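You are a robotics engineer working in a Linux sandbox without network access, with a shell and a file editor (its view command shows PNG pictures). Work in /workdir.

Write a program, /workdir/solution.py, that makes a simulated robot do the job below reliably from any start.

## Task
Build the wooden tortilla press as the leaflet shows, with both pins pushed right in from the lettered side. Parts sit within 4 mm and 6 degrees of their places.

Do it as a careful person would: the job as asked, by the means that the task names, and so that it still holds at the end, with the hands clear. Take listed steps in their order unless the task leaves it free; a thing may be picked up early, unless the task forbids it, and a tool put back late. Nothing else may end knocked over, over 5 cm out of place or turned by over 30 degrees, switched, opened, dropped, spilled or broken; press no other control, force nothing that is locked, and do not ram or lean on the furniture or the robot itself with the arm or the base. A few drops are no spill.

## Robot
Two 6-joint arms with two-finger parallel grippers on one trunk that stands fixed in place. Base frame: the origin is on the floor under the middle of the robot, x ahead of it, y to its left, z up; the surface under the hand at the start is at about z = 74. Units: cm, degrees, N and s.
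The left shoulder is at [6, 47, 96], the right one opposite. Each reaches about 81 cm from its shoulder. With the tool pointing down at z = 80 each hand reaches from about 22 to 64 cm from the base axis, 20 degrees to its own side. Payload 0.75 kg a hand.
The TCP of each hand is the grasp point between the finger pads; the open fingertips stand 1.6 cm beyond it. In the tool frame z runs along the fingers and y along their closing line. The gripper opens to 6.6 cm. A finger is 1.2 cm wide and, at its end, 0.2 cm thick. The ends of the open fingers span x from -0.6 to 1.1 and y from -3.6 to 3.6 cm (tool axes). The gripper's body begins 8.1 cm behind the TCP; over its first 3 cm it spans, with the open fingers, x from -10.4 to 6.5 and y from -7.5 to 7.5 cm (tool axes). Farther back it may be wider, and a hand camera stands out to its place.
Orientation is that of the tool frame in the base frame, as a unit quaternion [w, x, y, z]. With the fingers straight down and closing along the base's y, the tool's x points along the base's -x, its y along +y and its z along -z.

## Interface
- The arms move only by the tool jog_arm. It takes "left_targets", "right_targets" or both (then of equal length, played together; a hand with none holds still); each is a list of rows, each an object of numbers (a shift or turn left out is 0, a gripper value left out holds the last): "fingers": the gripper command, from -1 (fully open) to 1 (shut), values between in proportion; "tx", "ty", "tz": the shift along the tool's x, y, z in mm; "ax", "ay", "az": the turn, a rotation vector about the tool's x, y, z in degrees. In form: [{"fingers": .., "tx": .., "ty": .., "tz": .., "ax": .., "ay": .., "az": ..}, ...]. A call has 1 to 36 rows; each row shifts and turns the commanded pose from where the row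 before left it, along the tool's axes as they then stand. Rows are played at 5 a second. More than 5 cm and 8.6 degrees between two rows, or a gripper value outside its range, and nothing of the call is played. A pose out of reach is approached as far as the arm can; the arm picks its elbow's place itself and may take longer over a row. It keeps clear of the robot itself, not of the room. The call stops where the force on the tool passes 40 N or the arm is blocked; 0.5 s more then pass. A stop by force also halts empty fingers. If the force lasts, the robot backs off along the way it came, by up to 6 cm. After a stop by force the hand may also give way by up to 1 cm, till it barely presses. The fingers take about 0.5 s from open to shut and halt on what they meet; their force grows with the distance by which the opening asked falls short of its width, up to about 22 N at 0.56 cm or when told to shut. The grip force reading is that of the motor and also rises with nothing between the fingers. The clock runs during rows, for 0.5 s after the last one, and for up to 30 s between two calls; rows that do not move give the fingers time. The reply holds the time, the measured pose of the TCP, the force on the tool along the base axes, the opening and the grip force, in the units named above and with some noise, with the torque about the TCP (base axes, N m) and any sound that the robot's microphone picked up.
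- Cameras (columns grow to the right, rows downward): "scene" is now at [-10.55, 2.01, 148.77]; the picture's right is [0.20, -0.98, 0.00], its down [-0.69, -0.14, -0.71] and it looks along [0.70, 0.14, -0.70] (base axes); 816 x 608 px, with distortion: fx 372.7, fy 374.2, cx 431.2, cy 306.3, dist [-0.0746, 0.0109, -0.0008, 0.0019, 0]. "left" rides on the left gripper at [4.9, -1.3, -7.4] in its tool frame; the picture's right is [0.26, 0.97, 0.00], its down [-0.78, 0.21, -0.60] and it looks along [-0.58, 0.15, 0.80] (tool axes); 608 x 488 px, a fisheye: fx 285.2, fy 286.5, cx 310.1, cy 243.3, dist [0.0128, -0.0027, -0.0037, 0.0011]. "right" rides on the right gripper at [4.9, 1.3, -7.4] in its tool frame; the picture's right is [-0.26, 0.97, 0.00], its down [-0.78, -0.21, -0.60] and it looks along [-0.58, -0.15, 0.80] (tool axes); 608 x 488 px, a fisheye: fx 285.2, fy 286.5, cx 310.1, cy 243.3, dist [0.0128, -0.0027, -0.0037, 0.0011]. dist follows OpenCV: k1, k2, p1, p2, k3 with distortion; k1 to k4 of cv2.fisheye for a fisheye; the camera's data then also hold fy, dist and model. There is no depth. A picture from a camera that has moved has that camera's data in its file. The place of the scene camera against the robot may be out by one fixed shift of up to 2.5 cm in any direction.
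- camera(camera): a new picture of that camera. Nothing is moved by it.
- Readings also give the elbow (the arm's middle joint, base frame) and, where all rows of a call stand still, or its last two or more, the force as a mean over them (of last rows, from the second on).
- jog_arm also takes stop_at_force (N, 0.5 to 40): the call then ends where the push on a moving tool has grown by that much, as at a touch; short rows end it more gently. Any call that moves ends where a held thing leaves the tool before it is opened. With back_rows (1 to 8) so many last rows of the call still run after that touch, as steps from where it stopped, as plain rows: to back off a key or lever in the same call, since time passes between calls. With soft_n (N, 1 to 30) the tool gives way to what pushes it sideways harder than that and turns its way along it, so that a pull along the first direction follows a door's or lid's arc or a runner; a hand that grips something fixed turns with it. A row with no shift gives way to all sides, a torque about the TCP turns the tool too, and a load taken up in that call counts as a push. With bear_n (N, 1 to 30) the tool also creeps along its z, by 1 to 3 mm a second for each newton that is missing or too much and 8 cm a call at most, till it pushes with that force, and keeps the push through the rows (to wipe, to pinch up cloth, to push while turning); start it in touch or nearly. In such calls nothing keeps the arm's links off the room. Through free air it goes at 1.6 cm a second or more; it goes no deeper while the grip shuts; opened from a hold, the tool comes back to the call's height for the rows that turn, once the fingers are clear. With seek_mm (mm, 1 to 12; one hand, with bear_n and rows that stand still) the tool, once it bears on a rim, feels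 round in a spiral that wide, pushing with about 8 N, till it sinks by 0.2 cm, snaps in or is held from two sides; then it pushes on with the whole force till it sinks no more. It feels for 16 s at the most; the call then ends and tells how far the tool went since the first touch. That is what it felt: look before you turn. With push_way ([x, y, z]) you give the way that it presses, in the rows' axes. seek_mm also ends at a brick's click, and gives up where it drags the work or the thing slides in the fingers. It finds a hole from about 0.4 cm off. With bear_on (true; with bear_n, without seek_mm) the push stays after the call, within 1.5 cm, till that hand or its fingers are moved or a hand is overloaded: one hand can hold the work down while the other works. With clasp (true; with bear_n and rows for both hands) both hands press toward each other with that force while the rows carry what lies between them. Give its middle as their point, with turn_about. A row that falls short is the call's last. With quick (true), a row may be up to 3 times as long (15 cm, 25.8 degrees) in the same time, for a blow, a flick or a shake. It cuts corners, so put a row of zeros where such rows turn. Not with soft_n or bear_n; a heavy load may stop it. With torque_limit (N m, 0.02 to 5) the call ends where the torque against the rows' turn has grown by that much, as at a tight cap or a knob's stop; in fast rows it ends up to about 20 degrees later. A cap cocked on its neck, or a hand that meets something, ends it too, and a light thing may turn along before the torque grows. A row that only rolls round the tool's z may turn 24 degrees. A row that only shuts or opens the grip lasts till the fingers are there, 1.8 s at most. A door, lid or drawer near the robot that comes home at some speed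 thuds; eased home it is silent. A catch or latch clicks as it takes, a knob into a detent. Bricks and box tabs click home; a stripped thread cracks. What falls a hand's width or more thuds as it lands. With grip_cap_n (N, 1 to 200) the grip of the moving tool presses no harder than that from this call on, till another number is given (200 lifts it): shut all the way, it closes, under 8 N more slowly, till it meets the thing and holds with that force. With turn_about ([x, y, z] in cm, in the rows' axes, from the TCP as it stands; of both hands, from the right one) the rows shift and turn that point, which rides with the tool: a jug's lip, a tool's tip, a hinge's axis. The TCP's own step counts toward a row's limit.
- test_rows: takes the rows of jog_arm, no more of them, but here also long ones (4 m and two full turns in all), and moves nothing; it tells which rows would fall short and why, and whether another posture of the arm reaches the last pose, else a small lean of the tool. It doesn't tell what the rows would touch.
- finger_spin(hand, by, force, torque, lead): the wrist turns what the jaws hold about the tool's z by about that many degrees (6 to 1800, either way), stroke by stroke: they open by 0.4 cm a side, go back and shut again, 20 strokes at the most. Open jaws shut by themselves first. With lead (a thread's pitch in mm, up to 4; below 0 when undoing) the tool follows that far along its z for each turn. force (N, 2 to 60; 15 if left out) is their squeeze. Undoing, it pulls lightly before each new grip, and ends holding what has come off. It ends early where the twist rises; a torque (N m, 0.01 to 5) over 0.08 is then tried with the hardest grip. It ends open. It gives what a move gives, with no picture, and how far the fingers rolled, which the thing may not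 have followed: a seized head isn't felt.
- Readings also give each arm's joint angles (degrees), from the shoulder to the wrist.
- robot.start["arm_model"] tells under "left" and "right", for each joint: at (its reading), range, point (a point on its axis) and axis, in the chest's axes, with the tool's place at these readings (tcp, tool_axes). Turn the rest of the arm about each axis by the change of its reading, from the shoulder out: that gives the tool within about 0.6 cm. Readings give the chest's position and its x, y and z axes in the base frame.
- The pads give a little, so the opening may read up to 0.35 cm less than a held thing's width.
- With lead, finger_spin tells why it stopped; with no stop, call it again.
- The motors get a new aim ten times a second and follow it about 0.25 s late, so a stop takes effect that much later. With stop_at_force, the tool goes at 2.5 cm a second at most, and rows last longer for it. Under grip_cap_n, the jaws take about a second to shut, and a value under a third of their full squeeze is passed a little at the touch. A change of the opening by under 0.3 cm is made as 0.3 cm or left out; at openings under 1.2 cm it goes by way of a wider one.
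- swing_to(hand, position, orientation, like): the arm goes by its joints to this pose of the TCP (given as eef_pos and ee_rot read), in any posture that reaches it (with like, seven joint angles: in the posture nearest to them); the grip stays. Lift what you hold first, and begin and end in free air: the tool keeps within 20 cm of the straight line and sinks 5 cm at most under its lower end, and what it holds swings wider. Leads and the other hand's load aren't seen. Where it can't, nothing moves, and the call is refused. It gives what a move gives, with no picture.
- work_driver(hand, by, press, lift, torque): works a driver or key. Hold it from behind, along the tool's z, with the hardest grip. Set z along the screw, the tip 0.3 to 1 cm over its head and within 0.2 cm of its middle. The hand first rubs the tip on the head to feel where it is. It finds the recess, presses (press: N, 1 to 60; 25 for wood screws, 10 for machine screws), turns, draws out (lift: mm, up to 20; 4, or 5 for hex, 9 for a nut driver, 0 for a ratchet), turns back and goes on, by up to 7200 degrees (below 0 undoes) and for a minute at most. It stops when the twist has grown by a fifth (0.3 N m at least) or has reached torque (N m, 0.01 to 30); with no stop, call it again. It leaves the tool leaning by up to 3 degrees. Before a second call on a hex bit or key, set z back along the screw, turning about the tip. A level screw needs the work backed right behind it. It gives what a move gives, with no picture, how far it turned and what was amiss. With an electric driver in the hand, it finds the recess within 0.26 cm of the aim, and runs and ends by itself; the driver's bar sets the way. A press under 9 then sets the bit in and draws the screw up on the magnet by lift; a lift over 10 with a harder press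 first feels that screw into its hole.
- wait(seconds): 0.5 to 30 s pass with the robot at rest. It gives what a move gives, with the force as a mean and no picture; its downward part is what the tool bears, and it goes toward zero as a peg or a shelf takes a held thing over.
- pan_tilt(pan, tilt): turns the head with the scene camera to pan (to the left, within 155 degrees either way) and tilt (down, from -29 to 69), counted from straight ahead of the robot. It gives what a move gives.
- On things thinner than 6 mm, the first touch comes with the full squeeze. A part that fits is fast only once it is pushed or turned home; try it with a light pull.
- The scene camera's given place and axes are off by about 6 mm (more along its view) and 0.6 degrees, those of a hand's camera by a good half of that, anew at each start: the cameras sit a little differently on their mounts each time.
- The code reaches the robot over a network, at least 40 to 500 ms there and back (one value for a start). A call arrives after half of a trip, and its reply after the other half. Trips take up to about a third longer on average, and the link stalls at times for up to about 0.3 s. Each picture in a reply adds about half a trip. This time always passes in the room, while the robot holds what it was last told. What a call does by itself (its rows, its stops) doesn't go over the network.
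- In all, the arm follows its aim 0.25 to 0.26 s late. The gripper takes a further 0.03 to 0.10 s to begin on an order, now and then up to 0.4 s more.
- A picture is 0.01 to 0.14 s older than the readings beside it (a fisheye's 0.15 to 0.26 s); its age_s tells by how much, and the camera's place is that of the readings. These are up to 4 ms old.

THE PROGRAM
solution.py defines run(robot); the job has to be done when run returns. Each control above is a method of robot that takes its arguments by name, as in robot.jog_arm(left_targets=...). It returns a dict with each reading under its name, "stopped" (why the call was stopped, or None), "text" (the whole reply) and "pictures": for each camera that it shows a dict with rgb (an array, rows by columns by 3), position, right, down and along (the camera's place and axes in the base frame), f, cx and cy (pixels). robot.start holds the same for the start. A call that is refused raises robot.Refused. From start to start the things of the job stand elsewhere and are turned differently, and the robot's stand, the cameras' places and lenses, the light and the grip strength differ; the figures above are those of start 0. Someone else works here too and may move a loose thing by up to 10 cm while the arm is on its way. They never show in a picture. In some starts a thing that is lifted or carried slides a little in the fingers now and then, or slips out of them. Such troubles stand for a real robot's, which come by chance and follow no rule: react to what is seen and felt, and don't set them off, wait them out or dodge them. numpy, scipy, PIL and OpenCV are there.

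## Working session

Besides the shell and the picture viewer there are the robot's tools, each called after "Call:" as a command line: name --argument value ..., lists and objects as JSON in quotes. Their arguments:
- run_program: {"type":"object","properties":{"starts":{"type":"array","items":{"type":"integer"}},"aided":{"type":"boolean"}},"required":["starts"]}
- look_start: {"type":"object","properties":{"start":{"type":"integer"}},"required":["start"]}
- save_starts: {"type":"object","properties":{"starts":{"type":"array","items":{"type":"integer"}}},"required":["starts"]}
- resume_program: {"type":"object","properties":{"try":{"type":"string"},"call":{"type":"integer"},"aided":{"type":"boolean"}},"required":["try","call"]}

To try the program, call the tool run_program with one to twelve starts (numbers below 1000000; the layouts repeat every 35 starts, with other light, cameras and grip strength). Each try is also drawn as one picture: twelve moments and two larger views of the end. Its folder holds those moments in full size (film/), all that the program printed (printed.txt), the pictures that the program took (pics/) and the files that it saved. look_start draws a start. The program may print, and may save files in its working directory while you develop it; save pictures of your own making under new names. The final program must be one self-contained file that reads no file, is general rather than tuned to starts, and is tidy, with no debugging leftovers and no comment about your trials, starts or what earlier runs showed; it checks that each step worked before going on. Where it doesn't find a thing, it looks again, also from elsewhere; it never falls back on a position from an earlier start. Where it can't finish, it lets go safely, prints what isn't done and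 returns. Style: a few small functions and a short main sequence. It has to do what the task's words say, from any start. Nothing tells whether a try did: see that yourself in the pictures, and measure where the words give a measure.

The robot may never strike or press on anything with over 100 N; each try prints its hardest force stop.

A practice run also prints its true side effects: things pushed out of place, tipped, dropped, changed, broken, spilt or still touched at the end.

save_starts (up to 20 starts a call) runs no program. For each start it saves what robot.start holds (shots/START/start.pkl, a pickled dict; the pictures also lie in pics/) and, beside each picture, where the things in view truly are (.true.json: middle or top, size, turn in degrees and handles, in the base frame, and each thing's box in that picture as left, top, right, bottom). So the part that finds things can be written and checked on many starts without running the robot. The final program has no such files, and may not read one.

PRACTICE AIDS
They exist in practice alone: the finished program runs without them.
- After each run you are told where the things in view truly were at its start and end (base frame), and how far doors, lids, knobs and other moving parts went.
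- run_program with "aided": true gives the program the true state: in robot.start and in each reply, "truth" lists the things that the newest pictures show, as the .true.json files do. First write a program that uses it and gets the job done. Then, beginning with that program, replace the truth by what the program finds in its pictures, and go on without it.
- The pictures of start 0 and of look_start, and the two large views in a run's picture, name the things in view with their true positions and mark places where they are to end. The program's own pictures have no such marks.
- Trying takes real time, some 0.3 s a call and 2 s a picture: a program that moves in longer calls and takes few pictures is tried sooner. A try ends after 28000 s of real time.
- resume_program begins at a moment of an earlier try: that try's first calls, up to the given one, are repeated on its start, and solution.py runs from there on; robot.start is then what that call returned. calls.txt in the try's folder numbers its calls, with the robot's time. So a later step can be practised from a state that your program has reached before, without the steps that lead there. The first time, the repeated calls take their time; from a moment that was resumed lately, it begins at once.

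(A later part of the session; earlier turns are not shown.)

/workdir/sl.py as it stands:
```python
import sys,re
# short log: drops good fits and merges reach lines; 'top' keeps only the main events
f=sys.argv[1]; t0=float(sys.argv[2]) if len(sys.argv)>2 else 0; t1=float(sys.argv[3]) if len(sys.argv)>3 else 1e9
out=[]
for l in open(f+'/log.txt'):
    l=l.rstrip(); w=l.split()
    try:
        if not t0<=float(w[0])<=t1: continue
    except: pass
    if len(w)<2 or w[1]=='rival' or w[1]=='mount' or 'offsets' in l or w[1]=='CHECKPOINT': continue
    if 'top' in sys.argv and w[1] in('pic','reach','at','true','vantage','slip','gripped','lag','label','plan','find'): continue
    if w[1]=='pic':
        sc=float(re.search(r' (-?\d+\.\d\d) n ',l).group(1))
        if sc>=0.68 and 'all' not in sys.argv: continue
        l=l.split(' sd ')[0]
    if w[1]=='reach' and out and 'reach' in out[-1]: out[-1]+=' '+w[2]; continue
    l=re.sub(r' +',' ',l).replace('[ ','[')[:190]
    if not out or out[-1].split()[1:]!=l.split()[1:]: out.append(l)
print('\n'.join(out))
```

Call:
run_program --starts '[59,60,61,62,63,64,65,66,67,68,69,70]' --aided true

```text
start 59: the program ran to its end; ended at 1485 s after 805 calls; force stops 0; side effects: none; picture: runs/022_start59/film.png
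truly, at the start (base frame, cm): wooden press base middle [41.0, -3.5, 75.4], turned 86.0 degrees; short wooden post middle [52.1, 17.9, 77.6], turned 156.0 degrees; short wooden post middle [60.3, 10.2, 77.6], turned -166.0 degrees; tall wooden post middle [49.9, -38.2, 79.0], turned 176.0 degrees; tall wooden post middle [58.9, -7.4, 79.0], turned -50.0 degrees; wooden press plate middle [51.4, 34.5, 76.6], turned -134.0 degrees; wooden press lever middle [71.8, -26.7, 75.3], turned -60.0 degrees; wooden pin middle [50.1, -22.4, 76.2], turned -79.0 degrees; wooden pin middle [51.3, -28.7, 76.2], turned -79.0 degrees; pin rest middle [50.9, -25.6, 75.0], turned -79.0 degrees
truly, at the end (base frame, cm): wooden press base middle [41.2, 1.2, 75.4], turned -75.0 degrees; short wooden post middle [41.7, 11.6, 78.8], turned 104.0 degrees; short wooden post middle [35.7, 9.9, 78.8], turned 105.0 degrees; tall wooden post middle [46.8, -7.5, 80.3], turned -75.0 degrees; tall wooden post middle [40.6, -9.1, 80.2], turned -76.0 degrees; wooden press plate middle [40.7, 2.9, 79.4], turned -76.0 degrees; wooden press lever middle [40.8, 2.8, 83.3], turned -75.0 degrees; wooden pin middle [42.7, -8.5, 83.3], turned -75.0 degrees; wooden pin middle [38.0, 10.6, 80.4], turned -75.0 degrees; husk tamale middle [43.0, -83.8, 76.8], turned -90.0 degrees
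the lever is not where it was
The press is built.

start 60: the program ran to its end; ended at 1104 s after 710 calls; force stops 0; side effects: none; picture: runs/022_start60/film.png
truly, at the start (base frame, cm): wooden press base middle [46.1, -6.6, 75.4], turned 123.0 degrees; short wooden post middle [40.4, 39.1, 77.6], turned 165.0 degrees; short wooden post middle [39.9, 17.8, 77.6], turned -4.0 degrees; tall wooden post middle [64.0, -6.1, 79.0], turned 130.0 degrees; tall wooden post middle [43.2, -42.6, 79.0], turned -64.0 degrees; wooden press plate middle [56.6, 23.3, 76.6], turned 43.0 degrees; wooden press lever middle [68.5, -32.1, 75.3], turned 111.0 degrees; wooden pin middle [48.6, -27.9, 76.2], turned -83.0 degrees; wooden pin middle [49.4, -34.3, 76.2], turned -83.0 degrees; pin rest middle [49.1, -31.2, 75.0], turned -83.0 degrees
truly, at the end (base frame, cm): wooden press base middle [47.0, -1.5, 75.4], turned -101.0 degrees; short wooden post middle [52.0, 7.6, 78.9], turned 79.0 degrees; short wooden post middle [45.8, 8.8, 78.8], turned -101.0 degrees; tall wooden post middle [42.0, -10.5, 80.2], turned -101.0 degrees; tall wooden post middle [48.3, -11.8, 80.3], turned -101.0 degrees; wooden press plate middle [47.5, 0.3, 79.4], turned -101.0 degrees; wooden press lever middle [47.4, 0.0, 83.3], turned -100.0 degrees; wooden pin middle [48.2, 8.4, 80.5], turned -101.0 degrees; wooden pin middle [44.5, -11.0, 83.3], turned -102.0 degrees; pin rest middle [49.1, -31.2, 75.0], turned -83.0 degrees
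Not done: pin 1, pin 2

start 61: the program ran to its end; ended at 1339 s after 685 calls; force stops 0; side effects: none; picture: runs/022_start61/film.png
truly, at the start (base frame, cm): wooden press base middle [46.4, -4.8, 75.4], turned 179.0 degrees; short wooden post middle [32.2, 17.7, 77.6], turned -167.0 degrees; short wooden post middle [35.9, 29.2, 77.6], turned -5.0 degrees; tall wooden post middle [29.4, -9.5, 79.0], turned 180.0 degrees; tall wooden post middle [39.4, -23.3, 79.0], turned -105.0 degrees; wooden press plate middle [50.8, 19.9, 76.6], turned -99.0 degrees; wooden press lever middle [69.1, -36.0, 75.3], turned -35.0 degrees; wooden pin middle [45.4, -31.2, 76.2], turned -99.0 degrees; wooden pin middle [44.5, -37.6, 76.2], turned -99.0 degrees; pin rest middle [45.1, -34.5, 75.0], turned -99.0 degrees
truly, at the end (base frame, cm): wooden press base middle [44.0, 0.9, 75.4], turned -95.0 degrees; short wooden post middle [48.0, 10.5, 78.9], turned -95.0 degrees; short wooden post middle [41.6, 11.0, 78.8], turned -95.0 degrees; tall wooden post middle [40.1, -8.6, 80.2], turned -95.0 degrees; tall wooden post middle [46.5, -9.1, 80.3], turned -94.0 degrees; wooden press plate middle [44.3, 2.7, 79.4], turned -95.0 degrees; wooden press lever middle [44.0, 2.5, 83.3], turned -93.0 degrees; wooden pin middle [42.6, -8.8, 83.3], turned -95.0 degrees; wooden pin middle [44.1, 10.8, 80.5], turned -95.0 degrees; pin rest middle [45.1, -34.5, 75.0], turned -99.0 degrees; husk tamale middle [38.0, -88.8, 76.8], turned -90.0 degrees
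the base is not where it was
Not done: pin 1

start 62: the program ran to its end; ended at 1133 s after 682 calls; force stops 0; side effects: none; picture: runs/022_start62/film.png
truly, at the start (base frame, cm): wooden press base middle [51.8, 8.6, 75.4], turned 80.0 degrees; short wooden post middle [42.5, 27.3, 77.6], turned -144.0 degrees; short wooden post middle [63.6, 26.2, 77.6], turned -158.0 degrees; tall wooden post middle [43.3, -16.6, 79.0], turned 45.0 degrees; tall wooden post middle [34.9, 11.2, 79.0], turned 145.0 degrees; wooden press plate middle [47.9, 46.9, 76.6], turned 93.0 degrees; wooden press lever middle [47.4, -25.5, 75.3], turned -4.0 degrees; wooden pin middle [53.0, -9.7, 76.2], turned -91.0 degrees; wooden pin middle [52.9, -16.1, 76.2], turned -91.0 degrees; pin rest middle [53.1, -13.0, 75.0], turned -91.0 degrees
truly, at the end (base frame, cm): wooden press base middle [41.6, 6.9, 75.4], turned -81.0 degrees; short wooden post middle [43.3, 17.1, 78.9], turned 99.0 degrees; short wooden post middle [37.0, 16.2, 78.8], turned 99.0 degrees; tall wooden post middle [46.3, -2.3, 80.3], turned 99.0 degrees; tall wooden post middle [39.9, -3.3, 80.2], turned 99.0 degrees; wooden press plate middle [41.5, 8.7, 79.4], turned -81.0 degrees; wooden press lever middle [41.3, 8.5, 83.3], turned -80.0 degrees; wooden pin middle [42.4, -2.9, 83.3], turned -82.0 degrees; wooden pin middle [39.5, 16.6, 80.4], turned -81.0 degrees; husk tamale middle [43.0, -73.8, 76.8], turned -90.0 degrees; husk tamale middle [43.0, -81.6, 76.8], turned -90.0 degrees
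The press is built.

start 63: the program ran to its end; ended at 89 s after 36 calls; force stops 0; side effects: none; picture: runs/022_start63/film.png
truly, at the start (base frame, cm): wooden press base middle [52.3, 17.0, 75.4], turned -87.0 degrees; short wooden post middle [31.8, 52.6, 77.6], turned -128.0 degrees; short wooden post middle [43.2, 34.5, 77.6], turned -48.0 degrees; tall wooden post middle [44.5, -19.4, 79.0], turned 129.0 degrees; tall wooden post middle [54.7, -1.3, 79.0], turned -24.0 degrees; wooden press plate middle [48.4, 54.7, 76.6], turned 169.0 degrees; wooden press lever middle [61.9, -20.5, 75.3], turned -88.0 degrees; wooden pin middle [37.3, -2.1, 76.2], turned -104.0 degrees; wooden pin middle [35.7, -8.3, 76.2], turned -104.0 degrees; pin rest middle [36.6, -5.4, 75.0], turned -104.0 degrees
truly, at the end (base frame, cm): wooden press base middle [52.3, 17.0, 75.4], turned -87.0 degrees; short wooden post middle [31.8, 52.6, 77.6], turned -128.0 degrees; short wooden post middle [43.2, 34.5, 77.6], turned -48.0 degrees; tall wooden post middle [44.5, -19.4, 79.0], turned 129.0 degrees; tall wooden post middle [54.7, -1.3, 79.0], turned -24.0 degrees; wooden press plate middle [48.4, 54.7, 76.6], turned 169.0 degrees; wooden press lever middle [61.9, -20.5, 75.3], turned -88.0 degrees; wooden pin middle [37.3, -2.1, 76.2], turned -104.0 degrees; wooden pin middle [35.7, -8.3, 76.2], turned -104.0 degrees; husk tamale middle [38.0, -68.8, 76.8], turned -90.0 degrees; husk tamale middle [38.0, -76.6, 76.8], turned -90.0 degrees; husk tamale middle [52.8, -72.7, 76.8], turned -90.0 degrees; husk tamale middle [38.0, -84.4, 76.8], turned -90.0 degrees; tamale board middle [45.5, -80.5, 74.6], turned -90.0 degrees; husk tamale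 middle [52.8, -80.5, 76.8], turned -90.0 degrees
there is no good place for the base
there is no good place for the base
there is no good place for the base
there is no good place for the base
there is no good place for the base
Not done: short post 1, short post 2, tall post 1, tall post 2, plate, pin 1, lever, pin 2

start 64: the program ran to its end; ended at 1064 s after 659 calls; force stops 0; side effects: none; picture: runs/022_start64/film.png
truly, at the start (base frame, cm): wooden press base middle [49.2, -8.9, 75.4], turned -101.0 degrees; short wooden post middle [30.4, 27.4, 77.6], turned 99.0 degrees; short wooden post middle [38.1, 12.4, 77.6], turned -123.0 degrees; tall wooden post middle [32.0, -5.3, 79.0], turned 46.0 degrees; tall wooden post middle [34.7, -35.4, 79.0], turned 11.0 degrees; wooden press plate middle [59.5, 31.5, 76.6], turned -176.0 degrees; wooden press lever middle [70.9, -34.1, 75.3], turned 173.0 degrees; wooden pin middle [45.9, -30.2, 76.2], turned -84.0 degrees; wooden pin middle [46.6, -36.6, 76.2], turned -84.0 degrees; pin rest middle [46.4, -33.4, 75.0], turned -84.0 degrees
truly, at the end (base frame, cm): wooden press base middle [41.3, 1.6, 75.4], turned -83.0 degrees; short wooden post middle [43.4, 11.7, 78.9], turned 96.0 degrees; short wooden post middle [37.1, 11.0, 78.8], turned -83.0 degrees; tall wooden post middle [45.7, -7.8, 80.3], turned -83.0 degrees; tall wooden post middle [39.3, -8.6, 80.2], turned 96.0 degrees; wooden press plate middle [41.2, 3.3, 79.4], turned -84.0 degrees; wooden press lever middle [41.1, 3.1, 83.3], turned -82.0 degrees; wooden pin middle [41.8, -8.3, 83.3], turned -83.0 degrees; wooden pin middle [39.6, 11.3, 80.5], turned -83.0 degrees; pin rest middle [46.4, -33.4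, 75.0], turned -84.0 degrees; husk tamale middle [38.0, -88.8, 76.8], turned -90.0 degrees
Not done: pin 2

start 65: the program ran to its end; ended at 1031 s after 631 calls; force stops 0; side effects: none; picture: runs/022_start65/film.png
truly, at the start (base frame, cm): wooden press base middle [45.4, 16.5, 75.4], turned -135.0 degrees; short wooden post middle [27.0, 32.1, 77.6], turned -117.0 degrees; short wooden post middle [39.6, 39.9, 77.6], turned 57.0 degrees; tall wooden post middle [39.6, -8.5, 79.0], turned -58.0 degrees; tall wooden post middle [31.0, -16.3, 79.0], turned -88.0 degrees; wooden press plate middle [41.5, 55.9, 76.6], turned -88.0 degrees; wooden press lever middle [52.8, -29.8, 75.3], turned -179.0 degrees; wooden pin middle [50.1, -14.0, 76.2], turned -101.0 degrees; wooden pin middle [48.9, -20.2, 76.2], turned -101.0 degrees; pin rest middle [49.6, -17.2, 75.0], turned -101.0 degrees
truly, at the end (base frame, cm): wooden press base middle [43.1, 3.1, 75.4], turned -93.0 degrees; short wooden post middle [40.4, 13.1, 78.8], turned -93.0 degrees; short wooden post middle [46.7, 12.8, 78.8], turned 87.0 degrees; tall wooden post middle [45.7, -7.0, 80.2], turned -92.0 degrees; tall wooden post middle [39.5, -6.6, 80.2], turned 87.0 degrees; wooden press plate middle [43.1, 4.9, 79.4], turned -93.0 degrees; wooden press lever middle [43.1, 4.6, 83.3], turned -92.0 degrees; wooden pin middle [42.0, -6.8, 83.2], turned -93.0 degrees; wooden pin middle [42.9, 13.0, 80.4], turned -93.0 degrees; husk tamale middle [33.0, -73.8, 76.8], turned -90.0 degrees; husk tamale middle [33.0, -81.6, 76.8], turned -90.0 degrees; husk tamale middle [47.8, -77.7, 76.8], turned -90.0 degrees; tamale board middle [40.5, -85.5, 74.6], turned -90.0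 degrees; husk tamale middle [33.0, -89.4, 76.8], turned -90.0 degrees; husk tamale middle [47.8, -85.5, 76.8], turned -90.0 degrees
Not done: pin 1, pin 2

start 66: the program ran to its end; ended at 1285 s after 641 calls; force stops 0; side effects: none; picture: runs/022_start66/film.png
truly, at the start (base frame, cm): wooden press base middle [44.8, 4.1, 75.4], turned 89.0 degrees; short wooden post middle [31.1, 8.3, 77.6], turned 123.0 degrees; short wooden post middle [34.9, 24.5, 77.6], turned -3.0 degrees; tall wooden post middle [35.6, -13.9, 79.0], turned 50.0 degrees; tall wooden post middle [40.3, -35.9, 79.0], turned 44.0 degrees; wooden press plate middle [54.9, 32.6, 76.6], turned -26.0 degrees; wooden press lever middle [59.9, -9.4, 75.3], turned 93.0 degrees; wooden pin middle [47.0, -17.9, 76.2], turned -125.0 degrees; wooden pin middle [43.4, -23.2, 76.2], turned -125.0 degrees; pin rest middle [45.3, -20.7, 75.0], turned -125.0 degrees
truly, at the end (base frame, cm): wooden press base middle [41.1, 6.3, 75.4], turned -77.0 degrees; short wooden post middle [35.8, 15.2, 78.8], turned 102.0 degrees; short wooden post middle [42.0, 16.6, 78.9], turned 102.0 degrees; tall wooden post middle [46.4, -2.6, 80.3], turned 103.0 degrees; tall wooden post middle [40.2, -4.0, 80.2], turned 103.0 degrees; wooden press plate middle [40.7, 8.0, 79.4], turned -78.0 degrees; wooden press lever middle [40.5, 7.8, 83.3], turned -76.0 degrees; wooden pin middle [42.5, -3.4, 83.3], turned -77.0 degrees; wooden pin middle [38.3, 15.8, 80.5], turned -77.0 degrees; husk tamale middle [38.0, -78.8, 76.8], turned -90.0 degrees; husk tamale middle [38.0, -86.6, 76.8], turned -90.0 degrees
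Not done: pin 1

start 67: the program ran to its end; ended at 1223 s after 679 calls; force stops 0; side effects: none; picture: runs/022_start67/film.png
truly, at the start (base frame, cm): wooden press base middle [48.6, 1.3, 75.4], turned -94.0 degrees; short wooden post middle [64.4, 7.1, 77.6], turned 145.0 degrees; short wooden post middle [33.6, 11.4, 77.6], turned 159.0 degrees; tall wooden post middle [40.4, -36.2, 79.0], turned 49.0 degrees; tall wooden post middle [31.6, 5.7, 79.0], turned 85.0 degrees; wooden press plate middle [51.0, 28.4, 76.6], turned 166.0 degrees; wooden press lever middle [54.3, -42.9, 75.3], turned -178.0 degrees; wooden pin middle [36.1, -21.6, 76.2], turned -88.0 degrees; wooden pin middle [36.4, -28.0, 76.2], turned -88.0 degrees; pin rest middle [36.4, -24.9, 75.0], turned -88.0 degrees
truly, at the end (base frame, cm): wooden press base middle [44.1, 0.7, 75.4], turned -84.0 degrees; short wooden post middle [39.9, 10.4, 78.8], turned -86.0 degrees; short wooden post middle [46.2, 10.8, 78.8], turned -85.0 degrees; tall wooden post middle [48.2, -8.8, 80.2], turned 96.0 degrees; tall wooden post middle [41.9, -9.4, 80.2], turned 96.0 degrees; wooden press plate middle [43.8, 2.4, 79.4], turned -85.0 degrees; wooden press lever middle [44.0, 2.2, 83.3], turned -84.0 degrees; wooden pin middle [37.3, 10.4, 80.3], turned -88.0 degrees; wooden pin middle [44.4, -9.2, 83.2], turned -84.0 degrees; husk tamale middle [38.0, -83.8, 76.8], turned -90.0 degrees; pin rest middle [36.4, -24.9, 75.0], turned -88.0 degrees
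Not done: short post 2, pin 1

start 68: the program ran to its end; ended at 1382 s after 660 calls; force stops 0; side effects: none; picture: runs/022_start68/film.png
truly, at the start (base frame, cm): wooden press base middle [51.0, 4.8, 75.4], turned 143.0 degrees; short wooden post middle [28.6, 17.5, 77.6], turned 27.0 degrees; short wooden post middle [31.1, 26.5, 77.6], turned 12.0 degrees; tall wooden post middle [32.3, -22.7, 79.0], turned 87.0 degrees; tall wooden post middle [31.7, -2.6, 79.0], turned 43.0 degrees; wooden press plate middle [56.8, 36.7, 76.6], turned -121.0 degrees; wooden press lever middle [59.0, -23.8, 75.3], turned -88.0 degrees; wooden pin middle [45.7, -14.7, 76.2], turned -103.0 degrees; wooden pin middle [44.3, -20.9, 76.2], turned -103.0 degrees; pin rest middle [45.1, -17.9, 75.0], turned -103.0 degrees
truly, at the end (base frame, cm): wooden press base middle [38.8, 7.0, 75.4], turned -82.0 degrees; short wooden post middle [40.7, 17.2, 78.9], turned -82.0 degrees; short wooden post middle [34.3, 16.5, 78.8], turned -82.0 degrees; tall wooden post middle [37.1, -3.2, 80.2], turned -82.0 degrees; tall wooden post middle [43.4, -2.3, 80.3], turned -82.0 degrees; wooden press plate middle [38.6, 8.9, 79.4], turned -83.0 degrees; wooden press lever middle [38.3, 8.5, 83.3], turned -80.0 degrees; wooden pin middle [39.4, -2.8, 83.3], turned -82.0 degrees; wooden pin middle [36.8, 16.8, 80.5], turned -83.0 degrees; husk tamale middle [38.0, -83.8, 76.8], turned -90.0 degrees
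Not done: pin 1

start 69: the program ran to its end; ended at 1029 s after 622 calls; force stops 0; side effects: none; picture: runs/022_start69/film.png
truly, at the start (base frame, cm): wooden press base middle [48.5, 11.9, 75.4], turned 126.0 degrees; short wooden post middle [48.6, 34.1, 77.6], turned 70.0 degrees; short wooden post middle [30.5, 25.2, 77.6], turned 93.0 degrees; tall wooden post middle [38.7, -6.8, 79.0], turned 176.0 degrees; tall wooden post middle [29.8, 3.2, 79.0], turned -44.0 degrees; wooden press plate middle [56.6, 50.5, 76.6], turned 25.0 degrees; wooden press lever middle [66.1, -22.2, 75.3], turned -82.0 degrees; wooden pin middle [54.2, -7.6, 76.2], turned -82.0 degrees; wooden pin middle [55.1, -13.9, 76.2], turned -82.0 degrees; pin rest middle [54.8, -10.8, 75.0], turned -82.0 degrees
truly, at the end (base frame, cm): wooden press base middle [41.1, 1.1, 75.4], turned -108.0 degrees; short wooden post middle [41.1, 11.4, 78.8], turned -108.0 degrees; short wooden post middle [47.1, 9.5, 78.8], turned 72.0 degrees; tall wooden post middle [35.1, -7.3, 80.2], turned 72.0 degrees; tall wooden post middle [41.1, -9.2, 80.3], turned -107.0 degrees; wooden press plate middle [41.7, 2.8, 79.4], turned -108.0 degrees; wooden press lever middle [41.5, 2.6, 83.3], turned -107.0 degrees; wooden pin middle [37.5, -8.1, 83.3], turned -108.0 degrees; wooden pin middle [43.5, 10.7, 80.4], turned -108.0 degrees; husk tamale middle [38.0, -68.8, 76.8], turned -90.0 degrees; husk tamale middle [38.0, -76.6, 76.8], turned -90.0 degrees; husk tamale middle [52.8, -72.7, 76.8], turned -90.0 degrees; husk tamale middle [38.0, -84.4, 76.8], turned -90.0 degrees; tamale board middle [45.5, -80.5, 74.6], turned -90.0 degrees; husk tamale middle [52.8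, -80.5, 76.8], turned -90.0 degrees
the left arm was stopped: stopped in row 7 (left hand): the held thing left the tool; the commanded pose is now the measured one
Not done: pin 2

start 70: the program ran to its end; ended at 903 s after 578 calls; force stops 0; side effects: none; picture: runs/022_start70/film.png
truly, at the start (base frame, cm): wooden press base middle [57.2, 16.8, 75.4], turned -81.0 degrees; short wooden post middle [52.8, 33.5, 77.6], turned -166.0 degrees; short wooden post middle [32.0, 29.9, 77.6], turned 157.0 degrees; tall wooden post middle [42.9, 6.0, 79.0], turned -49.0 degrees; tall wooden post middle [30.0, -13.7, 79.0], turned -94.0 degrees; wooden press plate middle [44.6, 51.6, 76.6], turned -92.0 degrees; wooden press lever middle [71.0, -20.8, 75.3], turned 176.0 degrees; wooden pin middle [55.5, -1.8, 76.2], turned -116.0 degrees; wooden pin middle [52.7, -7.6, 76.2], turned -116.0 degrees; pin rest middle [54.2, -4.8, 75.0], turned -116.0 degrees
truly, at the end (base frame, cm): wooden press base middle [38.9, 3.0, 75.4], turned -96.0 degrees; short wooden post middle [36.8, 13.2, 78.8], turned 84.0 degrees; short wooden post middle [43.2, 12.5, 78.9], turned 84.0 degrees; tall wooden post middle [40.9, -7.1, 80.2], turned 84.0 degrees; tall wooden post middle [34.7, -6.4, 80.2], turned 84.0 degrees; wooden press plate middle [39.2, 4.8, 79.4], turned -97.0 degrees; wooden press lever middle [39.2, 4.7, 83.3], turned -97.0 degrees; wooden pin middle [39.2, 13.0, 80.5], turned -96.0 degrees; wooden pin middle [52.7, -7.6, 76.2], turned -117.0 degrees; husk tamale middle [38.0, -68.8, 76.8], turned -90.0 degrees; husk tamale middle [38.0, -76.6, 76.8], turned -90.0 degrees; husk tamale middle [52.8, -72.7, 76.8], turned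 -90.0 degrees; husk tamale middle [38.0, -84.4, 76.8], turned -90.0 degrees; tamale board middle [45.5, -80.5, 74.6], turned -90.0 degrees; husk tamale middle [52.8, -80.5, 76.8], turned -90.0 degrees
the tall post is not where it was
the pin can't be moved to a better place
the pin can't be moved to a better place
the pin can't be moved to a better place
the pin can't be moved to a better place
the pin can't be moved to a better place
Not done: pin 2
```

```bash
cd /workdir; for s in 59 60 61 62 64 65 66 67 68 69 70; do echo "== $s $(grep 'real s' runs/022_start$s/log.txt)"; grep -A1 INSPECT runs/022_start$s/log.txt | tail -2 | cut -c8- | sed 's/ t[0-9]*//g; s/  */ /g'; done
```

```text
== 59 1483.5 real s 3161.55
INSPECT short1 0.49 short2 0.41all1 0.42all2 0.27 plate 0.20 pin1 0.94 lever 0.49 pin2 0.17
 rue sh -9.92 3.17 4.80 (e -0.04 0.06 -0.04) y-1 | sh -9.83 -3.06 4.80 (e -0.13 -0.06 0.02) y0 |a 9.85 3.16 6.30 (e 0.06 0.12 -0.04) y0 |a 9.79 -3.25 6.20 (e 0.10 0.14 0.08) y-1 | pl -1.77 -0.04 5.40 (e 0.02 0.08 -0.05) y-1 | pi -9.91 -0.66 6.40 (e -0.05 0.09 0.01) y0 | le -1.65 0.03 9.30 (e 0.24 0.11 0.01) y0 | pi 9.76 -1.06 9.30 (e 0.10 0.18 0.02) y0
== 60 1103.2 real s 2576.90
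INSPECT short1 0.58 short2 0.47all1 0.76all2 0.20 plate 0.84 pin1 1.02 lever 0.89 pin2 1.04
 rue sh -9.89 3.17 4.90 (e -0.06 0.16 -0.10) y0 | sh -9.88 -3.14 4.80 (e -0.06 0.11 0.01) y0 |a 9.86 3.24 6.30 (e 0.11 0.15 0.00) y0 |a 9.79 -3.19 6.20 (e -0.00 0.11 0.08) y0 | pl -1.86 0.15 5.40 (e 0.03 0.16 -0.03) y0 | pi -9.95 -0.71 6.50 (e -0.05 0.17 -0.04) y0 | le -1.55 0.11 9.30 (e 0.21 0.18 0.01) y1 | pi 9.80 -0.64 9.30 (e -0.06 0.15 -0.02) y-1
== 61 1337.0 real s 2938.01
INSPECT short1 0.53 short2 0.37all1 0.57all2 0.33 plate 0.66 pin1 1.03 lever 0.52 pin2 0.98
 rue sh -9.91 3.15 4.90 (e 0.01 0.18 -0.10) y0 | sh -9.85 -3.27 4.80 (e -0.07 0.19 0.03) y0 |a 9.74 3.36 6.30 (e 0.18 -0.02 -0.01) y1 |a 9.80 -3.06 6.20 (e 0.12 -0.05 0.09) y0 | pl -1.82 0.14 5.40 (e 0.06 0.11 -0.04) y0 | pi -9.87 -0.76 6.50 (e -0.09 0.23 -0.09) y0 | le -1.59 -0.14 9.30 (e 0.25 0.18 0.00) y2 | pi 9.79 -0.55 9.30 (e 0.07 0.04 -0.01) y0
== 62 1131.3 real s 2523.82
INSPECT short1 0.35 short2 0.32all1 0.64all2 0.26 plate 0.58 pin1 0.86 lever 0.57 pin2 0.94
 rue sh -9.81 3.27 4.90 (e -0.10 -0.05 -0.10) y0 | sh -9.91 -3.09 4.80 (e 0.00 0.01 0.02) y0 |a 9.82 3.20 6.30 (e 0.13 0.15 0.00) y0 |a 9.81 -3.27 6.20 (e 0.02 0.21 0.10) y0 | pl -1.79 0.18 5.40 (e 0.03 0.04 -0.03) y0 | pi -9.91 -0.56 6.40 (e -0.05 -0.04 0.06) y0 | le -1.63 -0.05 9.30 (e 0.29 0.12 0.00) y1 | pi 9.80 -0.74 9.30 (e 0.02 0.22 0.04) y-1
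== 64 1062.6 real s 2420.05
INSPECT short1 0.46 short2 0.39all1 0.55all2 0.31 plate 0.53 pin1 0.90 lever 0.68 pin2 1.15
 rue sh -9.77 3.32 4.90 (e -0.13 -0.01 -0.06) y-1 | sh -9.84 -3.02 4.80 (e -0.08 -0.03 0.05) y0 |a 9.87 3.22 6.30 (e -0.07 0.14 -0.00) y0 |a 9.88 -3.23 6.20 (e -0.02 0.17 0.10) y-1 | pl -1.70 0.11 5.40 (e -0.03 0.10 -0.03) y-1 | pi -9.83 -0.51 6.50 (e -0.04 -0.05 -0.04) y0 | le -1.51 -0.02 9.30 (e 0.21 0.11 0.01) y1 | pi 9.89 -0.71 9.30 (e -0.17 0.26 -0.01) y0
== 65 1029.8 real s 2322.54
INSPECT short1 0.38 short2 0.44all1 0.39all2 0.32 plate 0.31 pin1 1.16 lever 0.60 pin2 1.17
 rue sh -9.88 3.09 4.80 (e -0.01 0.17 -0.01) y0 | sh -9.84 -3.22 4.80 (e -0.12 0.14 0.06) y-0 |a 9.95 3.13 6.20 (e -0.00 0.08 0.03) y1 |a 9.88 -3.09 6.20 (e 0.02 0.01 0.10) y0 | pl -1.80 -0.09 5.40 (e 0.01 0.18 -0.02) y-0 | pi -9.88 -0.72 6.40 (e -0.06 0.26 0.06) y-0 | le -1.50 -0.08 9.30 (e 0.15 0.21 0.01) y1 | pi 9.94 -0.58 9.20 (e -0.06 0.14 0.07) y-0
== 66 1283.2 real s 2742.47
INSPECT short1 0.40 short2 0.45all1 0.29all2 0.26 plate 0.38 pin1 1.05 lever 0.39 pin2 0.63
 rue sh -9.83 3.19 4.90 (e -0.11 0.01 -0.08) y-1 | sh -9.86 -3.16 4.80 (e -0.09 0.10 0.03) y-1 |a 9.86 3.16 6.30 (e -0.01 0.08 -0.02) y0 |a 9.83 -3.19 6.20 (e 0.04 0.09 0.11) y0 | pl -1.75 -0.01 5.40 (e -0.09 0.06 -0.03) y-1 | pi -9.89 -0.59 6.50 (e -0.11 0.05 -0.07) y0 | le -1.60 -0.25 9.30 (e 0.14 0.13 0.01) y1 | pi 9.77 -0.82 9.30 (e 0.04 0.17 0.01) y0
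== 67 1221.0 real s 2719.04
INSPECT short1 0.40 short2 1.04all1 0.33all2 0.22 plate 0.41 pin1 1.86 lever 0.56 pin2 0.93
 rue sh -9.83 3.14 4.80 (e -0.10 0.09 0.01) y-1 | sh -10.09 -3.16 4.80 (e -0.12 0.08 0.06) y-2 |a 9.88 3.08 6.20 (e -0.05 0.19 0.01) y0 |a 9.81 -3.24 6.20 (e -0.03 0.17 0.08) y0 | pl -1.72 -0.12 5.40 (e -0.14 0.17 -0.01) y-1 | le -1.50 0.06 9.30 (e 0.11 0.10 0.02) y0 | pi 9.88 -0.74 9.20 (e -0.05 0.21 0.11) y0
== 68 1379.2 real s 2895.25
INSPECT short1 0.59 short2 0.79all1 0.48all2 0.24 plate 0.64 pin1 1.19 lever 0.62 pin2 0.53
 rue sh -9.84 3.30 4.90 (e -0.14 0.00 -0.07) y0 | sh -10.03 -3.13 4.80 (e -0.07 0.08 0.03) y0 |a 9.85 3.26 6.30 (e 0.06 0.04 -0.01) y0 |a 9.86 -3.10 6.20 (e -0.01 0.02 0.09) y0 | pl -1.91 0.07 5.40 (e 0.00 0.08 -0.03) y-1 | pi -9.98 -0.62 6.50 (e -0.08 0.11 -0.02) y-1 | le -1.55 -0.29 9.30 (e 0.19 0.12 0.01) y2 | pi 9.79 -0.77 9.30 (e 0.01 0.08 0.01) y0
== 69 1028.0 real s 2317.07
INSPECT short1 0.33 short2 0.35all1 0.44all2 0.30 plate 0.54 pin1 0.99 lever 0.33 pin2 1.01
 rue sh -9.84 3.11 4.80 (e 0.05 0.17 0.02) y0 | sh -9.80 -3.18 4.80 (e -0.11 0.12 0.03) y0 |a 9.80 3.18 6.30 (e 0.07 0.13 -0.04) y1 |a 9.84 -3.11 6.20 (e 0.06 0.02 0.08) y0 | pl -1.80 0.05 5.40 (e 0.02 0.15 -0.00) y0 | pi -9.87 -0.68 6.40 (e -0.04 0.16 0.06) y0 | le -1.55 -0.08 9.30 (e 0.12 0.15 -0.00) y1 | pi 9.86 -0.58 9.30 (e 0.00 0.08 0.02) y0
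== 70  890.6 real s 2130.76
```

```bash
cd /workdir && for s in 59 60 65; do echo "== $s"; python3 sl.py runs/022_start$s 0 2000 top | grep -v "choose\|dragged" | sed 's/ base \[.*//; s/(.left.*/L/; s/(.right.*/R/' | cut -c1-110; done
```

```text
== 59
 0.0 left mount 0.90 [-0.47 -0.13 0.07 -0.05 -0.01 0.05]
 0.0 right mount 0.87 [-0.03 -0.09 0.3 0.06 -0.01 -0.07]
 76.2 drag base left [10.2 0. 3.2 0. -0. 180. ] [41.16 -2.74 86.55] [41.16 -2.74 146.55] 5
 122.7 drag base right [10.2 0. 3.2 0. -0. 180. ] [40.65 -2.84 145.72] [40.65 1.16 -79.28] 10
 248.2 SEATED short post 1 [-0.09 -0.03 0.04] [0.4 -0.1 1.7]
 253.8 hop short post left 0.70 1.24 [60.59 11.1 ] [52.59 15.1 ] [-0. -0.35 6. 23.51 23.51 -87.75]
 358.7 SEATED short post 2 [-0.02 0.03 0.01] [-0.2 -0.2 0.2]
 419.7 SEATED tall post 1 [0. 0.03 0.01] [-0.3 -0.2 -0. ]
 425.8 hop tall post right 0.57 inf [59.38 -6.52] [55.38 -14.52] [-0. -0.35 9.2 -23.51 -23.51 -87.75]
 527.4 SEATED tall post 2 [0.09 -0.06 0.01] [0. 0.5 0. ]
 632.9 CAUGHT plate 2.50
 644.5 edge in -1
 681.6 SEATED plate [0.09 0. 0. ] [0. 0.1 -0.7]
 759.3 SEATED pin 1 [-0.03 -5.61 -0.34] [-0.9 -2.5 1.1]
 771.1 poke pin 1 [-0.02 -5.62 -0.18] L
 800.3 SEATED pin 1 [-0.02 -3.04 -0.23] [0. -0.1 0.9]
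 806.1 poke pin 1 [-0.06 -3.04 -0.22] L
 837.6 SEATED pin 1 [-0.05 0.31 -0.04] [0. 0. 0.2]
 843.5 rake lever
 950.1 drag lever right [-3.62 0. 2.14 0. -20. 0. ] [69.04 -25.94 -12.78] [53.04 -43.94 32.22] 11
 996.0 TROUBLE the lever is not where it was
1051.3 CAUGHT lever 2.30
1065.8 edge in -1
1094.6 SEATED lever [0.18 0.36 -0. ] [-0. 0. -0.5]
1108.0 poke lever [0.18 0.36 -0. ] L
1133.6 SEATED lever [0.16 0.03 0.01] [-0. 0. 1.]
1202.5 SEATED pin 2 [0.04 -5.79 -0.33] [1.2 -3.1 -0. ]
1213.7 poke pin 2 [0.04 -5.8 -0.15] R
1244.8 SEATED pin 2 [0.04 -3.29 -0.27] [0. -0. 0.1]
1250.5 poke pin 2 [0.04 -3.29 -0.27] R
1285.9 SEATED pin 2 [0.04 0.17 -0.09] [0. -0. -0.]
1324.2 INSPECT short1 0.42 short2 0.48 tall1 0.67 tall2 0.18 plate 0.18 pin1 0.96 lever 1.52 pin2 0.56
1330.2 poke lever [0.26 0.55 0.02] L
1355.5 SEATED lever [0.22 0.14 0.02] [-0. 0. 1.1]
1361.4 poke lever [0.22 0.14 0.02] R
1386.8 SEATED lever [0.25 0.2 0. ] [-0. 0. 0.5]
1392.8 poke short post 1 [-0.21 0.05 -0.05] ()
1392.8 poke short post 2 [-0.22 0.06 -0.03] ()
1392.8 poke lever [0.25 0.2 0. ] R
1437.8 SEATED lever [0.19 0.19 0. ] [-0. -0. 0.4]
1477.4 INSPECT short1 0.49 short2 0.41 tall1 0.42 tall2 0.27 plate 0.20 pin1 0.94 lever 0.49 pin2 0.17
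1483.5 real s 3161.55
== 60
 0.0 left mount 0.91 [-0.14 0.06 0.18 -0.06 -0. 0.06]
 0.0 right mount 0.85 [0.3 -0.25 -0.4 0.04 0.01 -0.02]
 57.8 drag base left [10.21 0. 3.3 23.49 -0. 178.46] [45.66 -6.58 122.11] [41.66 -2.58 167.11] 4
 97.4 drag base right [10.2 0. 3.2 0. -0. 180. ] [41.17 -2.8 165.3 ] [41.17 1.2 -89.7 ] 8
 143.4 hop short post left 0.08 inf [39.58 17.86] [39.58 25.86] [0.4 0. 6.2 0. -0. 0. ]
 220.7 SEATED short post 1 [-0.19 -0.02 0.03] [0.1 -0.7 2.2]
 265.8 SEATED short post 2 [-0.1 -0.06 0.04] [0.3 0.1 2.2]
 311.6 SEATED tall post 1 [-0.04 0. 0. ] [-0. 0.2 0.5]
 316.7 hop tall post right 1.27 inf [63.99 -6.26] [51.99 -18.26] [-0. -0.31 9.26 -31.3 -31.3 -85.99]
 394.7 SEATED tall post 2 [-0.03 -0.03 0.02] [-0.2 -0.4 -0.1]
 399.7 drag plate left [-6.6 0. 4.3 0. -0. 0. ] [57.73 24.5 43.39] [53.73 36.5 43.39] 7
 499.1 CAUGHT plate 2.50
 508.2 edge in -1
 524.4 CAUGHT plate 0.80
 536.3 SEATED plate [-0.19 -0.05 -0. ] [-0.1 0. 0.4]
 594.1 SEATED pin 1 [0.03 -5.89 -0.4 ] [0.5 -2. 2.5]
 606.0 poke pin 1 [-0.04 -5.9 -0.22] L
 629.9 SEATED pin 1 [0.17 -4.96 -0.36] [0. -0.3 2.7]
 635.0 poke pin 1 [0.02 -4.96 -0.34] L
 659.5 SEATED pin 1 [0.22 -4.45 -0.28] [0. -0.2 2.8]
 664.5 poke pin 1 [0.06 -4.45 -0.27] L
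 688.9 SEATED pin 1 [0.12 -3.76 -0.3 ] [-0. -0.4 2.4]
 694.1 poke plate [-0.17 0.2 -0.01] ()
 694.1 poke pin 1 [-0.02 -3.77 -0.28] L
 725.6 SEATED pin 1 [-0. -0. -0.] [-0. 0. -0.]
 730.7 rake lever
 839.4 SEATED lever [0.12 0.2 0. ] [-0. 0. -0.2]
 852.3 poke pin 1 [-0.15 -1.21 -0.04] L
 879.5 SEATED pin 1 [-0.14 0.32 -0. ] [0. -0. 0.3]
 934.1 SEATED pin 2 [0.26 -5.54 -0.31] [-0.9 -2.7 0. ]
 944.7 poke tall post 1 [0.25 0.18 0. ] R
 965.1 SEATED tall post 1 [0.18 0.15 -0.03] [-0.1 -0.4 -0.8]
 970.3 poke pin 2 [0.14 -5.61 -0.07] R
 996.9 SEATED pin 2 [0.1 -4.26 -0.26] [0. 0. -0.]
1002.1 poke pin 2 [0.1 -4.26 -0.26] R
1025.7 SEATED pin 2 [0.06 -2.19 -0.1 ] [-0. 0.1 0.4]
1030.9 poke pin 2 [0.04 -2.19 -0.11] R
1055.6 SEATED pin 2 [-0.02 0.51 -0.04] [-0. -0. -0.]
1060.8 poke lever [-0.02 0.25 0.01] ()
1060.8 poke lever [-0.02 0.26 0.01] ()
1098.7 INSPECT short1 0.58 short2 0.47 tall1 0.76 tall2 0.20 plate 0.84 pin1 1.02 lever 0.89 pin2 1.04
1103.2 real s 2576.90
== 65
 0.0 left mount 0.87 [0.08 -0.07 0.22 -0.06 0. 0.08]
 0.0 right mount 0.92 [0.16 0.28 0.15 0.04 0.01 -0.04]
 67.5 hop tall post right 0.19 inf [39.98 -8.77] [23.98 -8.77] [0.4 0. 9. 0. -0. 0. ]
 120.2 drag base left [-11. 0. 3.2 0. -0. 180. ] [45.94 16.23 -135.43] [39.94 4.23 -90.43] 7
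 194.8 CAUGHT short post 1 2.80
 201.0 edge in -1
 221.9 SEATED short post 1 [-0.06 0.05 -0. ] [-0.1 0.3 0. ]
 266.8 SEATED short post 2 [-0.01 0.03 -0.01] [-0.2 -0.1 -1.2]
 318.7 SEATED tall post 1 [0.05 0.03 0. ] [0.2 -0.5 0.1]
 371.8 SEATED tall post 2 [-0.01 -0.05 0.01] [-0.2 0.1 -0. ]
 454.5 SEATED plate [0. -0.03 -0.01] [-0.1 0. 0.2]
 520.9 SEATED pin 1 [-0.19 -5.87 -0.38] [-0.5 -3.2 0.7]
 533.1 poke pin 1 [-0.14 -5.88 -0.2 ] L
 561.4 SEATED pin 1 [-0.1 -2.94 -0.22] [-0. 0. -0.]
 566.3 poke pin 1 [-0.1 -2.94 -0.22] L
 595.8 SEATED pin 1 [-0. -0. -0.] [-0. 0. -0.]
 668.1 SEATED lever [0.1 0.12 0. ] [-0. 0. -0.2]
 681.2 poke pin 1 [-0.1 -4.51 -0.11] L
 708.9 SEATED pin 1 [-0.11 -1.51 -0.06] [0. 0.1 -0.1]
 713.6 poke pin 1 [-0.1 -1.51 -0.07] L
 738.4 SEATED pin 1 [-0.17 0.4 -0.05] [0. -0.1 0.2]
 789.9 SEATED pin 2 [0.01 -5.4 -0.22] [-0.5 -2. -0.1]
 800.6 poke lever [0.24 0.15 0. ] R
 822.3 SEATED lever [-0.17 0.09 0. ] [0. -0. 0.6]
 827.6 poke pin 2 [0.01 -5.49 -0.12] R
 854.4 SEATED pin 2 [0.03 -2.74 -0.15] [0. -0. 0.]
 860.0 poke pin 2 [0.03 -2.74 -0.15] R
 889.2 SEATED pin 2 [0.02 -4.3 -0.27] [-0. 0. -1.5]
 897.8 poke lever [0.26 0.04 -0.01] R
 920.0 SEATED lever [-0.11 -0.01 0. ] [-0. -0. 1.1]
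 925.3 poke pin 2 [0.18 -4.43 -0.08] R
 951.1 SEATED pin 2 [0.11 -2.27 -0.15] [0. 0.1 0.6]
 956.6 poke pin 2 [0.08 -2.27 -0.16] R
 983.2 SEATED pin 2 [0.01 0.58 -0.07] [0. -0. -0.]
1024.1 INSPECT short1 0.38 short2 0.44 tall1 0.39 tall2 0.32 plate 0.31 pin1 1.16 lever 0.60 pin2 1.17
1029.8 real s 2322.54
```

```bash
cd /workdir && ls runs/022_start69/pics | tail -14; cat runs/022_start69/pics/$(ls runs/022_start69/pics | grep left.json | tail -1); echo; grep " pic " runs/022_start69/log.txt | tail -45 | cut -c1-125 | head -36
```

```text
646_right.json
646_right.png
649_scene.json
649_scene.png
652_left.json
652_left.png
655_left.json
655_left.png
659_right.json
659_right.png
662_right.json
662_right.png
665_scene.json
665_scene.png
{"position": [30.83, 16.31, 92.4], "right": [0.7698, 0.6357, -0.0572], "down": [0.3741, -0.3767, 0.8475], "along": [0.5172, -0.6738, -0.5277], "f": 285.2, "cx": 310.1, "cy": 243.3, "fy": 286.5, "dist": [0.0128, -0.0027, -0.0037, 0.0011], "model": "fisheye", "age_s": 0.227}
 964.0       pic 187 tall post 0.94 n 48 e [-0.01  0.   -0.01  0.03 -0.06 -0.01] sd [0.06 0.07 0.04 0.44 0.36 0.75]
 964.0       pic 187 short post 0.91 n 42 e [-0.01 -0.02  0.03 -0.24 -0.1  -0.76] sd [0.04 0.05 0.03 0.38 0.28 0.48]
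 964.0       pic 187 lever 0.82 n 39 e [-0.13  0.01 -0.01 -0.01 -0.01  0.17] sd [0.03 0.07 0.03 0.17 0.15 0.5 ]
 964.0       pic 187 pin 0.95 n 36 e [ 0.02  0.   -0.    0.01 -0.05 -0.  ] sd [0.03 0.04 0.04 0.62 0.58 0.56]
 983.3       pic 188 base 0.90 n 196 e [ 0.02 -0.02  0.07  0.44  0.13 -0.07] sd [0.02 0.02 0.05 0.23 0.23 0.09]
 983.3       pic 188 plate 0.84 n 158 e [ 0.01  0.07 -0.02 -0.15 -0.08  0.13] sd [0.02 0.02 0.03 0.2  0.18 0.11]
 983.3       pic 188 tall post 0.89 n 102 e [ 0.01 -0.01  0.01  0.32  0.32 -0.28] sd [0.03 0.06 0.04 0.34 0.17 0.56]
 983.3       pic 188 lever 0.88 n 86 e [-0.05  0.09 -0.05 -0.11 -0.03  0.72] sd [0.03 0.03 0.03 0.2  0.16 0.18]
 983.3       pic 188 short post 0.92 n 81 e [-0.02 -0.01  0.03 -0.22 -0.03 -0.52] sd [0.04 0.04 0.03 0.34 0.27 0.41]
 983.3       pic 188 pin 0.93 n 52 e [ 0.38 -0.03  0.02  0.02  0.01 -0.02] sd [0.07 0.02 0.12 0.62 0.63 0.56]
 983.3       pic 188 tall post 0.86 n 48 e [ 0.02 -0.05  0.05  0.93  0.09  0.04] sd [0.07 0.07 0.04 0.44 0.37 0.75]
 983.3       pic 188 pin 0.95 n 32 e [ 0.02  0.    0.    0.01  0.   -0.02] sd [0.03 0.04 0.04 0.62 0.58 0.55]
 988.9       pic 189 base 0.93 n 256 e [ 0.02 -0.04  0.01  0.03  0.01 -0.1 ] sd [0.03 0.06 0.1  0.16 0.16 0.13]
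 988.9       pic 189 pin rest 0.94 n 141 e [ 0.01  0.03 -0.02  0.01 -0.01 -0.11] sd [0.04 0.09 0.1  0.17 0.17 0.39]
 997.1       pic 190 base 0.92 n 209 e [ 0.01  0.08 -0.11  0.18 -0.18 -0.08] sd [0.02 0.03 0.05 0.17 0.15 0.1 ]
 997.1       pic 190 plate 0.86 n 153 e [ 0.05  0.01  0.02  0.19 -0.13 -0.19] sd [0.03 0.03 0.03 0.16 0.15 0.17]
 997.1       pic 190 lever 0.90 n 155 e [ 0.07  0.05 -0.05 -0.07  0.06 -0.05] sd [0.06 0.05 0.03 0.16 0.15 0.27]
 997.1       pic 190 short post 0.94 n 81 e [ 0.01  0.04  0.    0.07  0.06 -0.56] sd [0.08 0.07 0.04 0.54 0.46 0.75]
 997.1       pic 190 tall post 0.89 n 48 e [-0.01  0.04  0.   -0.28 -0.06  0.26] sd [0.04 0.09 0.06 0.99 0.29 1.29]
 997.1       pic 190 pin 0.95 n 36 e [ 0.08 -0.   -0.01 -0.   -0.03 -0.01] sd [0.06 0.08 0.06 0.86 0.8  0.81]
 997.1       pic 190 pin 0.92 n 30 e [ 0.06  0.01 -0.04  0.02  0.05 -0.31] sd [0.12 0.03 0.12 0.86 0.85 0.78]
1003.8       pic 191 base 0.91 n 209 e [-0.    0.01 -0.04  0.07 -0.16  0.07] sd [0.01 0.02 0.04 0.15 0.14 0.07]
1003.8       pic 191 lever 0.83 n 175 e [ 0.2  -0.08  0.04  0.05  0.05  0.41] sd [0.02 0.03 0.02 0.15 0.11 0.17]
1003.8       pic 191 plate 0.91 n 110 e [ 0.    0.01  0.02 -0.11  0.04  0.06] sd [0.02 0.02 0.02 0.16 0.13 0.11]
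1003.8       pic 191 short post 0.93 n 81 e [-0.01  0.   -0.01  0.14 -0.09  0.38] sd [0.03 0.06 0.03 0.42 0.26 0.54]
1003.8       pic 191 tall post 0.93 n 57 e [-0.11 -0.02  0.05 -0.15  0.31  0.49] sd [0.11 0.09 0.03 0.58 0.48 1.1 ]
1003.8       pic 191 tall post 0.80 n 38 e [-0.01  0.05  0.03  0.15  0.08  0.39] sd [0.05 0.06 0.03 0.51 0.31 1.24]
1003.8       pic 191 pin 0.75 n 35 e [-0.09 -0.09  0.02 -0.02  0.17  0.23] sd [0.03 0.02 0.05 0.86 0.79 0.69]
1015.4       pic 192 base 0.94 n 223 e [-0.17 -0.05  0.07  0.02  0.11  0.21] sd [0.02 0.02 0.04 0.17 0.15 0.1 ]
1015.4       pic 192 plate 0.88 n 150 e [-0.02 -0.01  0.03  0.09 -0.12 -0.13] sd [0.02 0.03 0.03 0.16 0.14 0.13]
1015.4       pic 192 lever 0.90 n 131 e [-0.1   0.04 -0.02 -0.16 -0.   -0.1 ] sd [0.02 0.04 0.02 0.16 0.13 0.21]
1015.4       pic 192 tall post 0.82 n 108 e [ 0.    0.01  0.01  0.44 -0.26 -0.62] sd [0.03 0.07 0.04 0.41 0.17 0.8 ]
1015.4       pic 192 pin 0.92 n 38 e [ 0.1  -0.01 -0.1   0.03 -0.04  0.18] sd [0.1  0.03 0.1  0.86 0.84 0.73]
1015.4       pic 192 pin 0.95 n 36 e [ 0.    0.01  0.03  0.02 -0.04  0.02] sd [0.03 0.04 0.04 0.86 0.76 0.69]
1015.4       pic 192 short post 0.87 n 26 e [ 0.   -0.02  0.   -0.08 -0.05 -0.36] sd [0.04 0.05 0.04 0.42 0.29 0.51]
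1023.1       pic 193 lever 0.87 n 166 e [-0.05  0.   -0.08 -0.09 -0.37 -0.52] sd [0.04 0.02 0.03 0.2  0.12 0.1 ]
```

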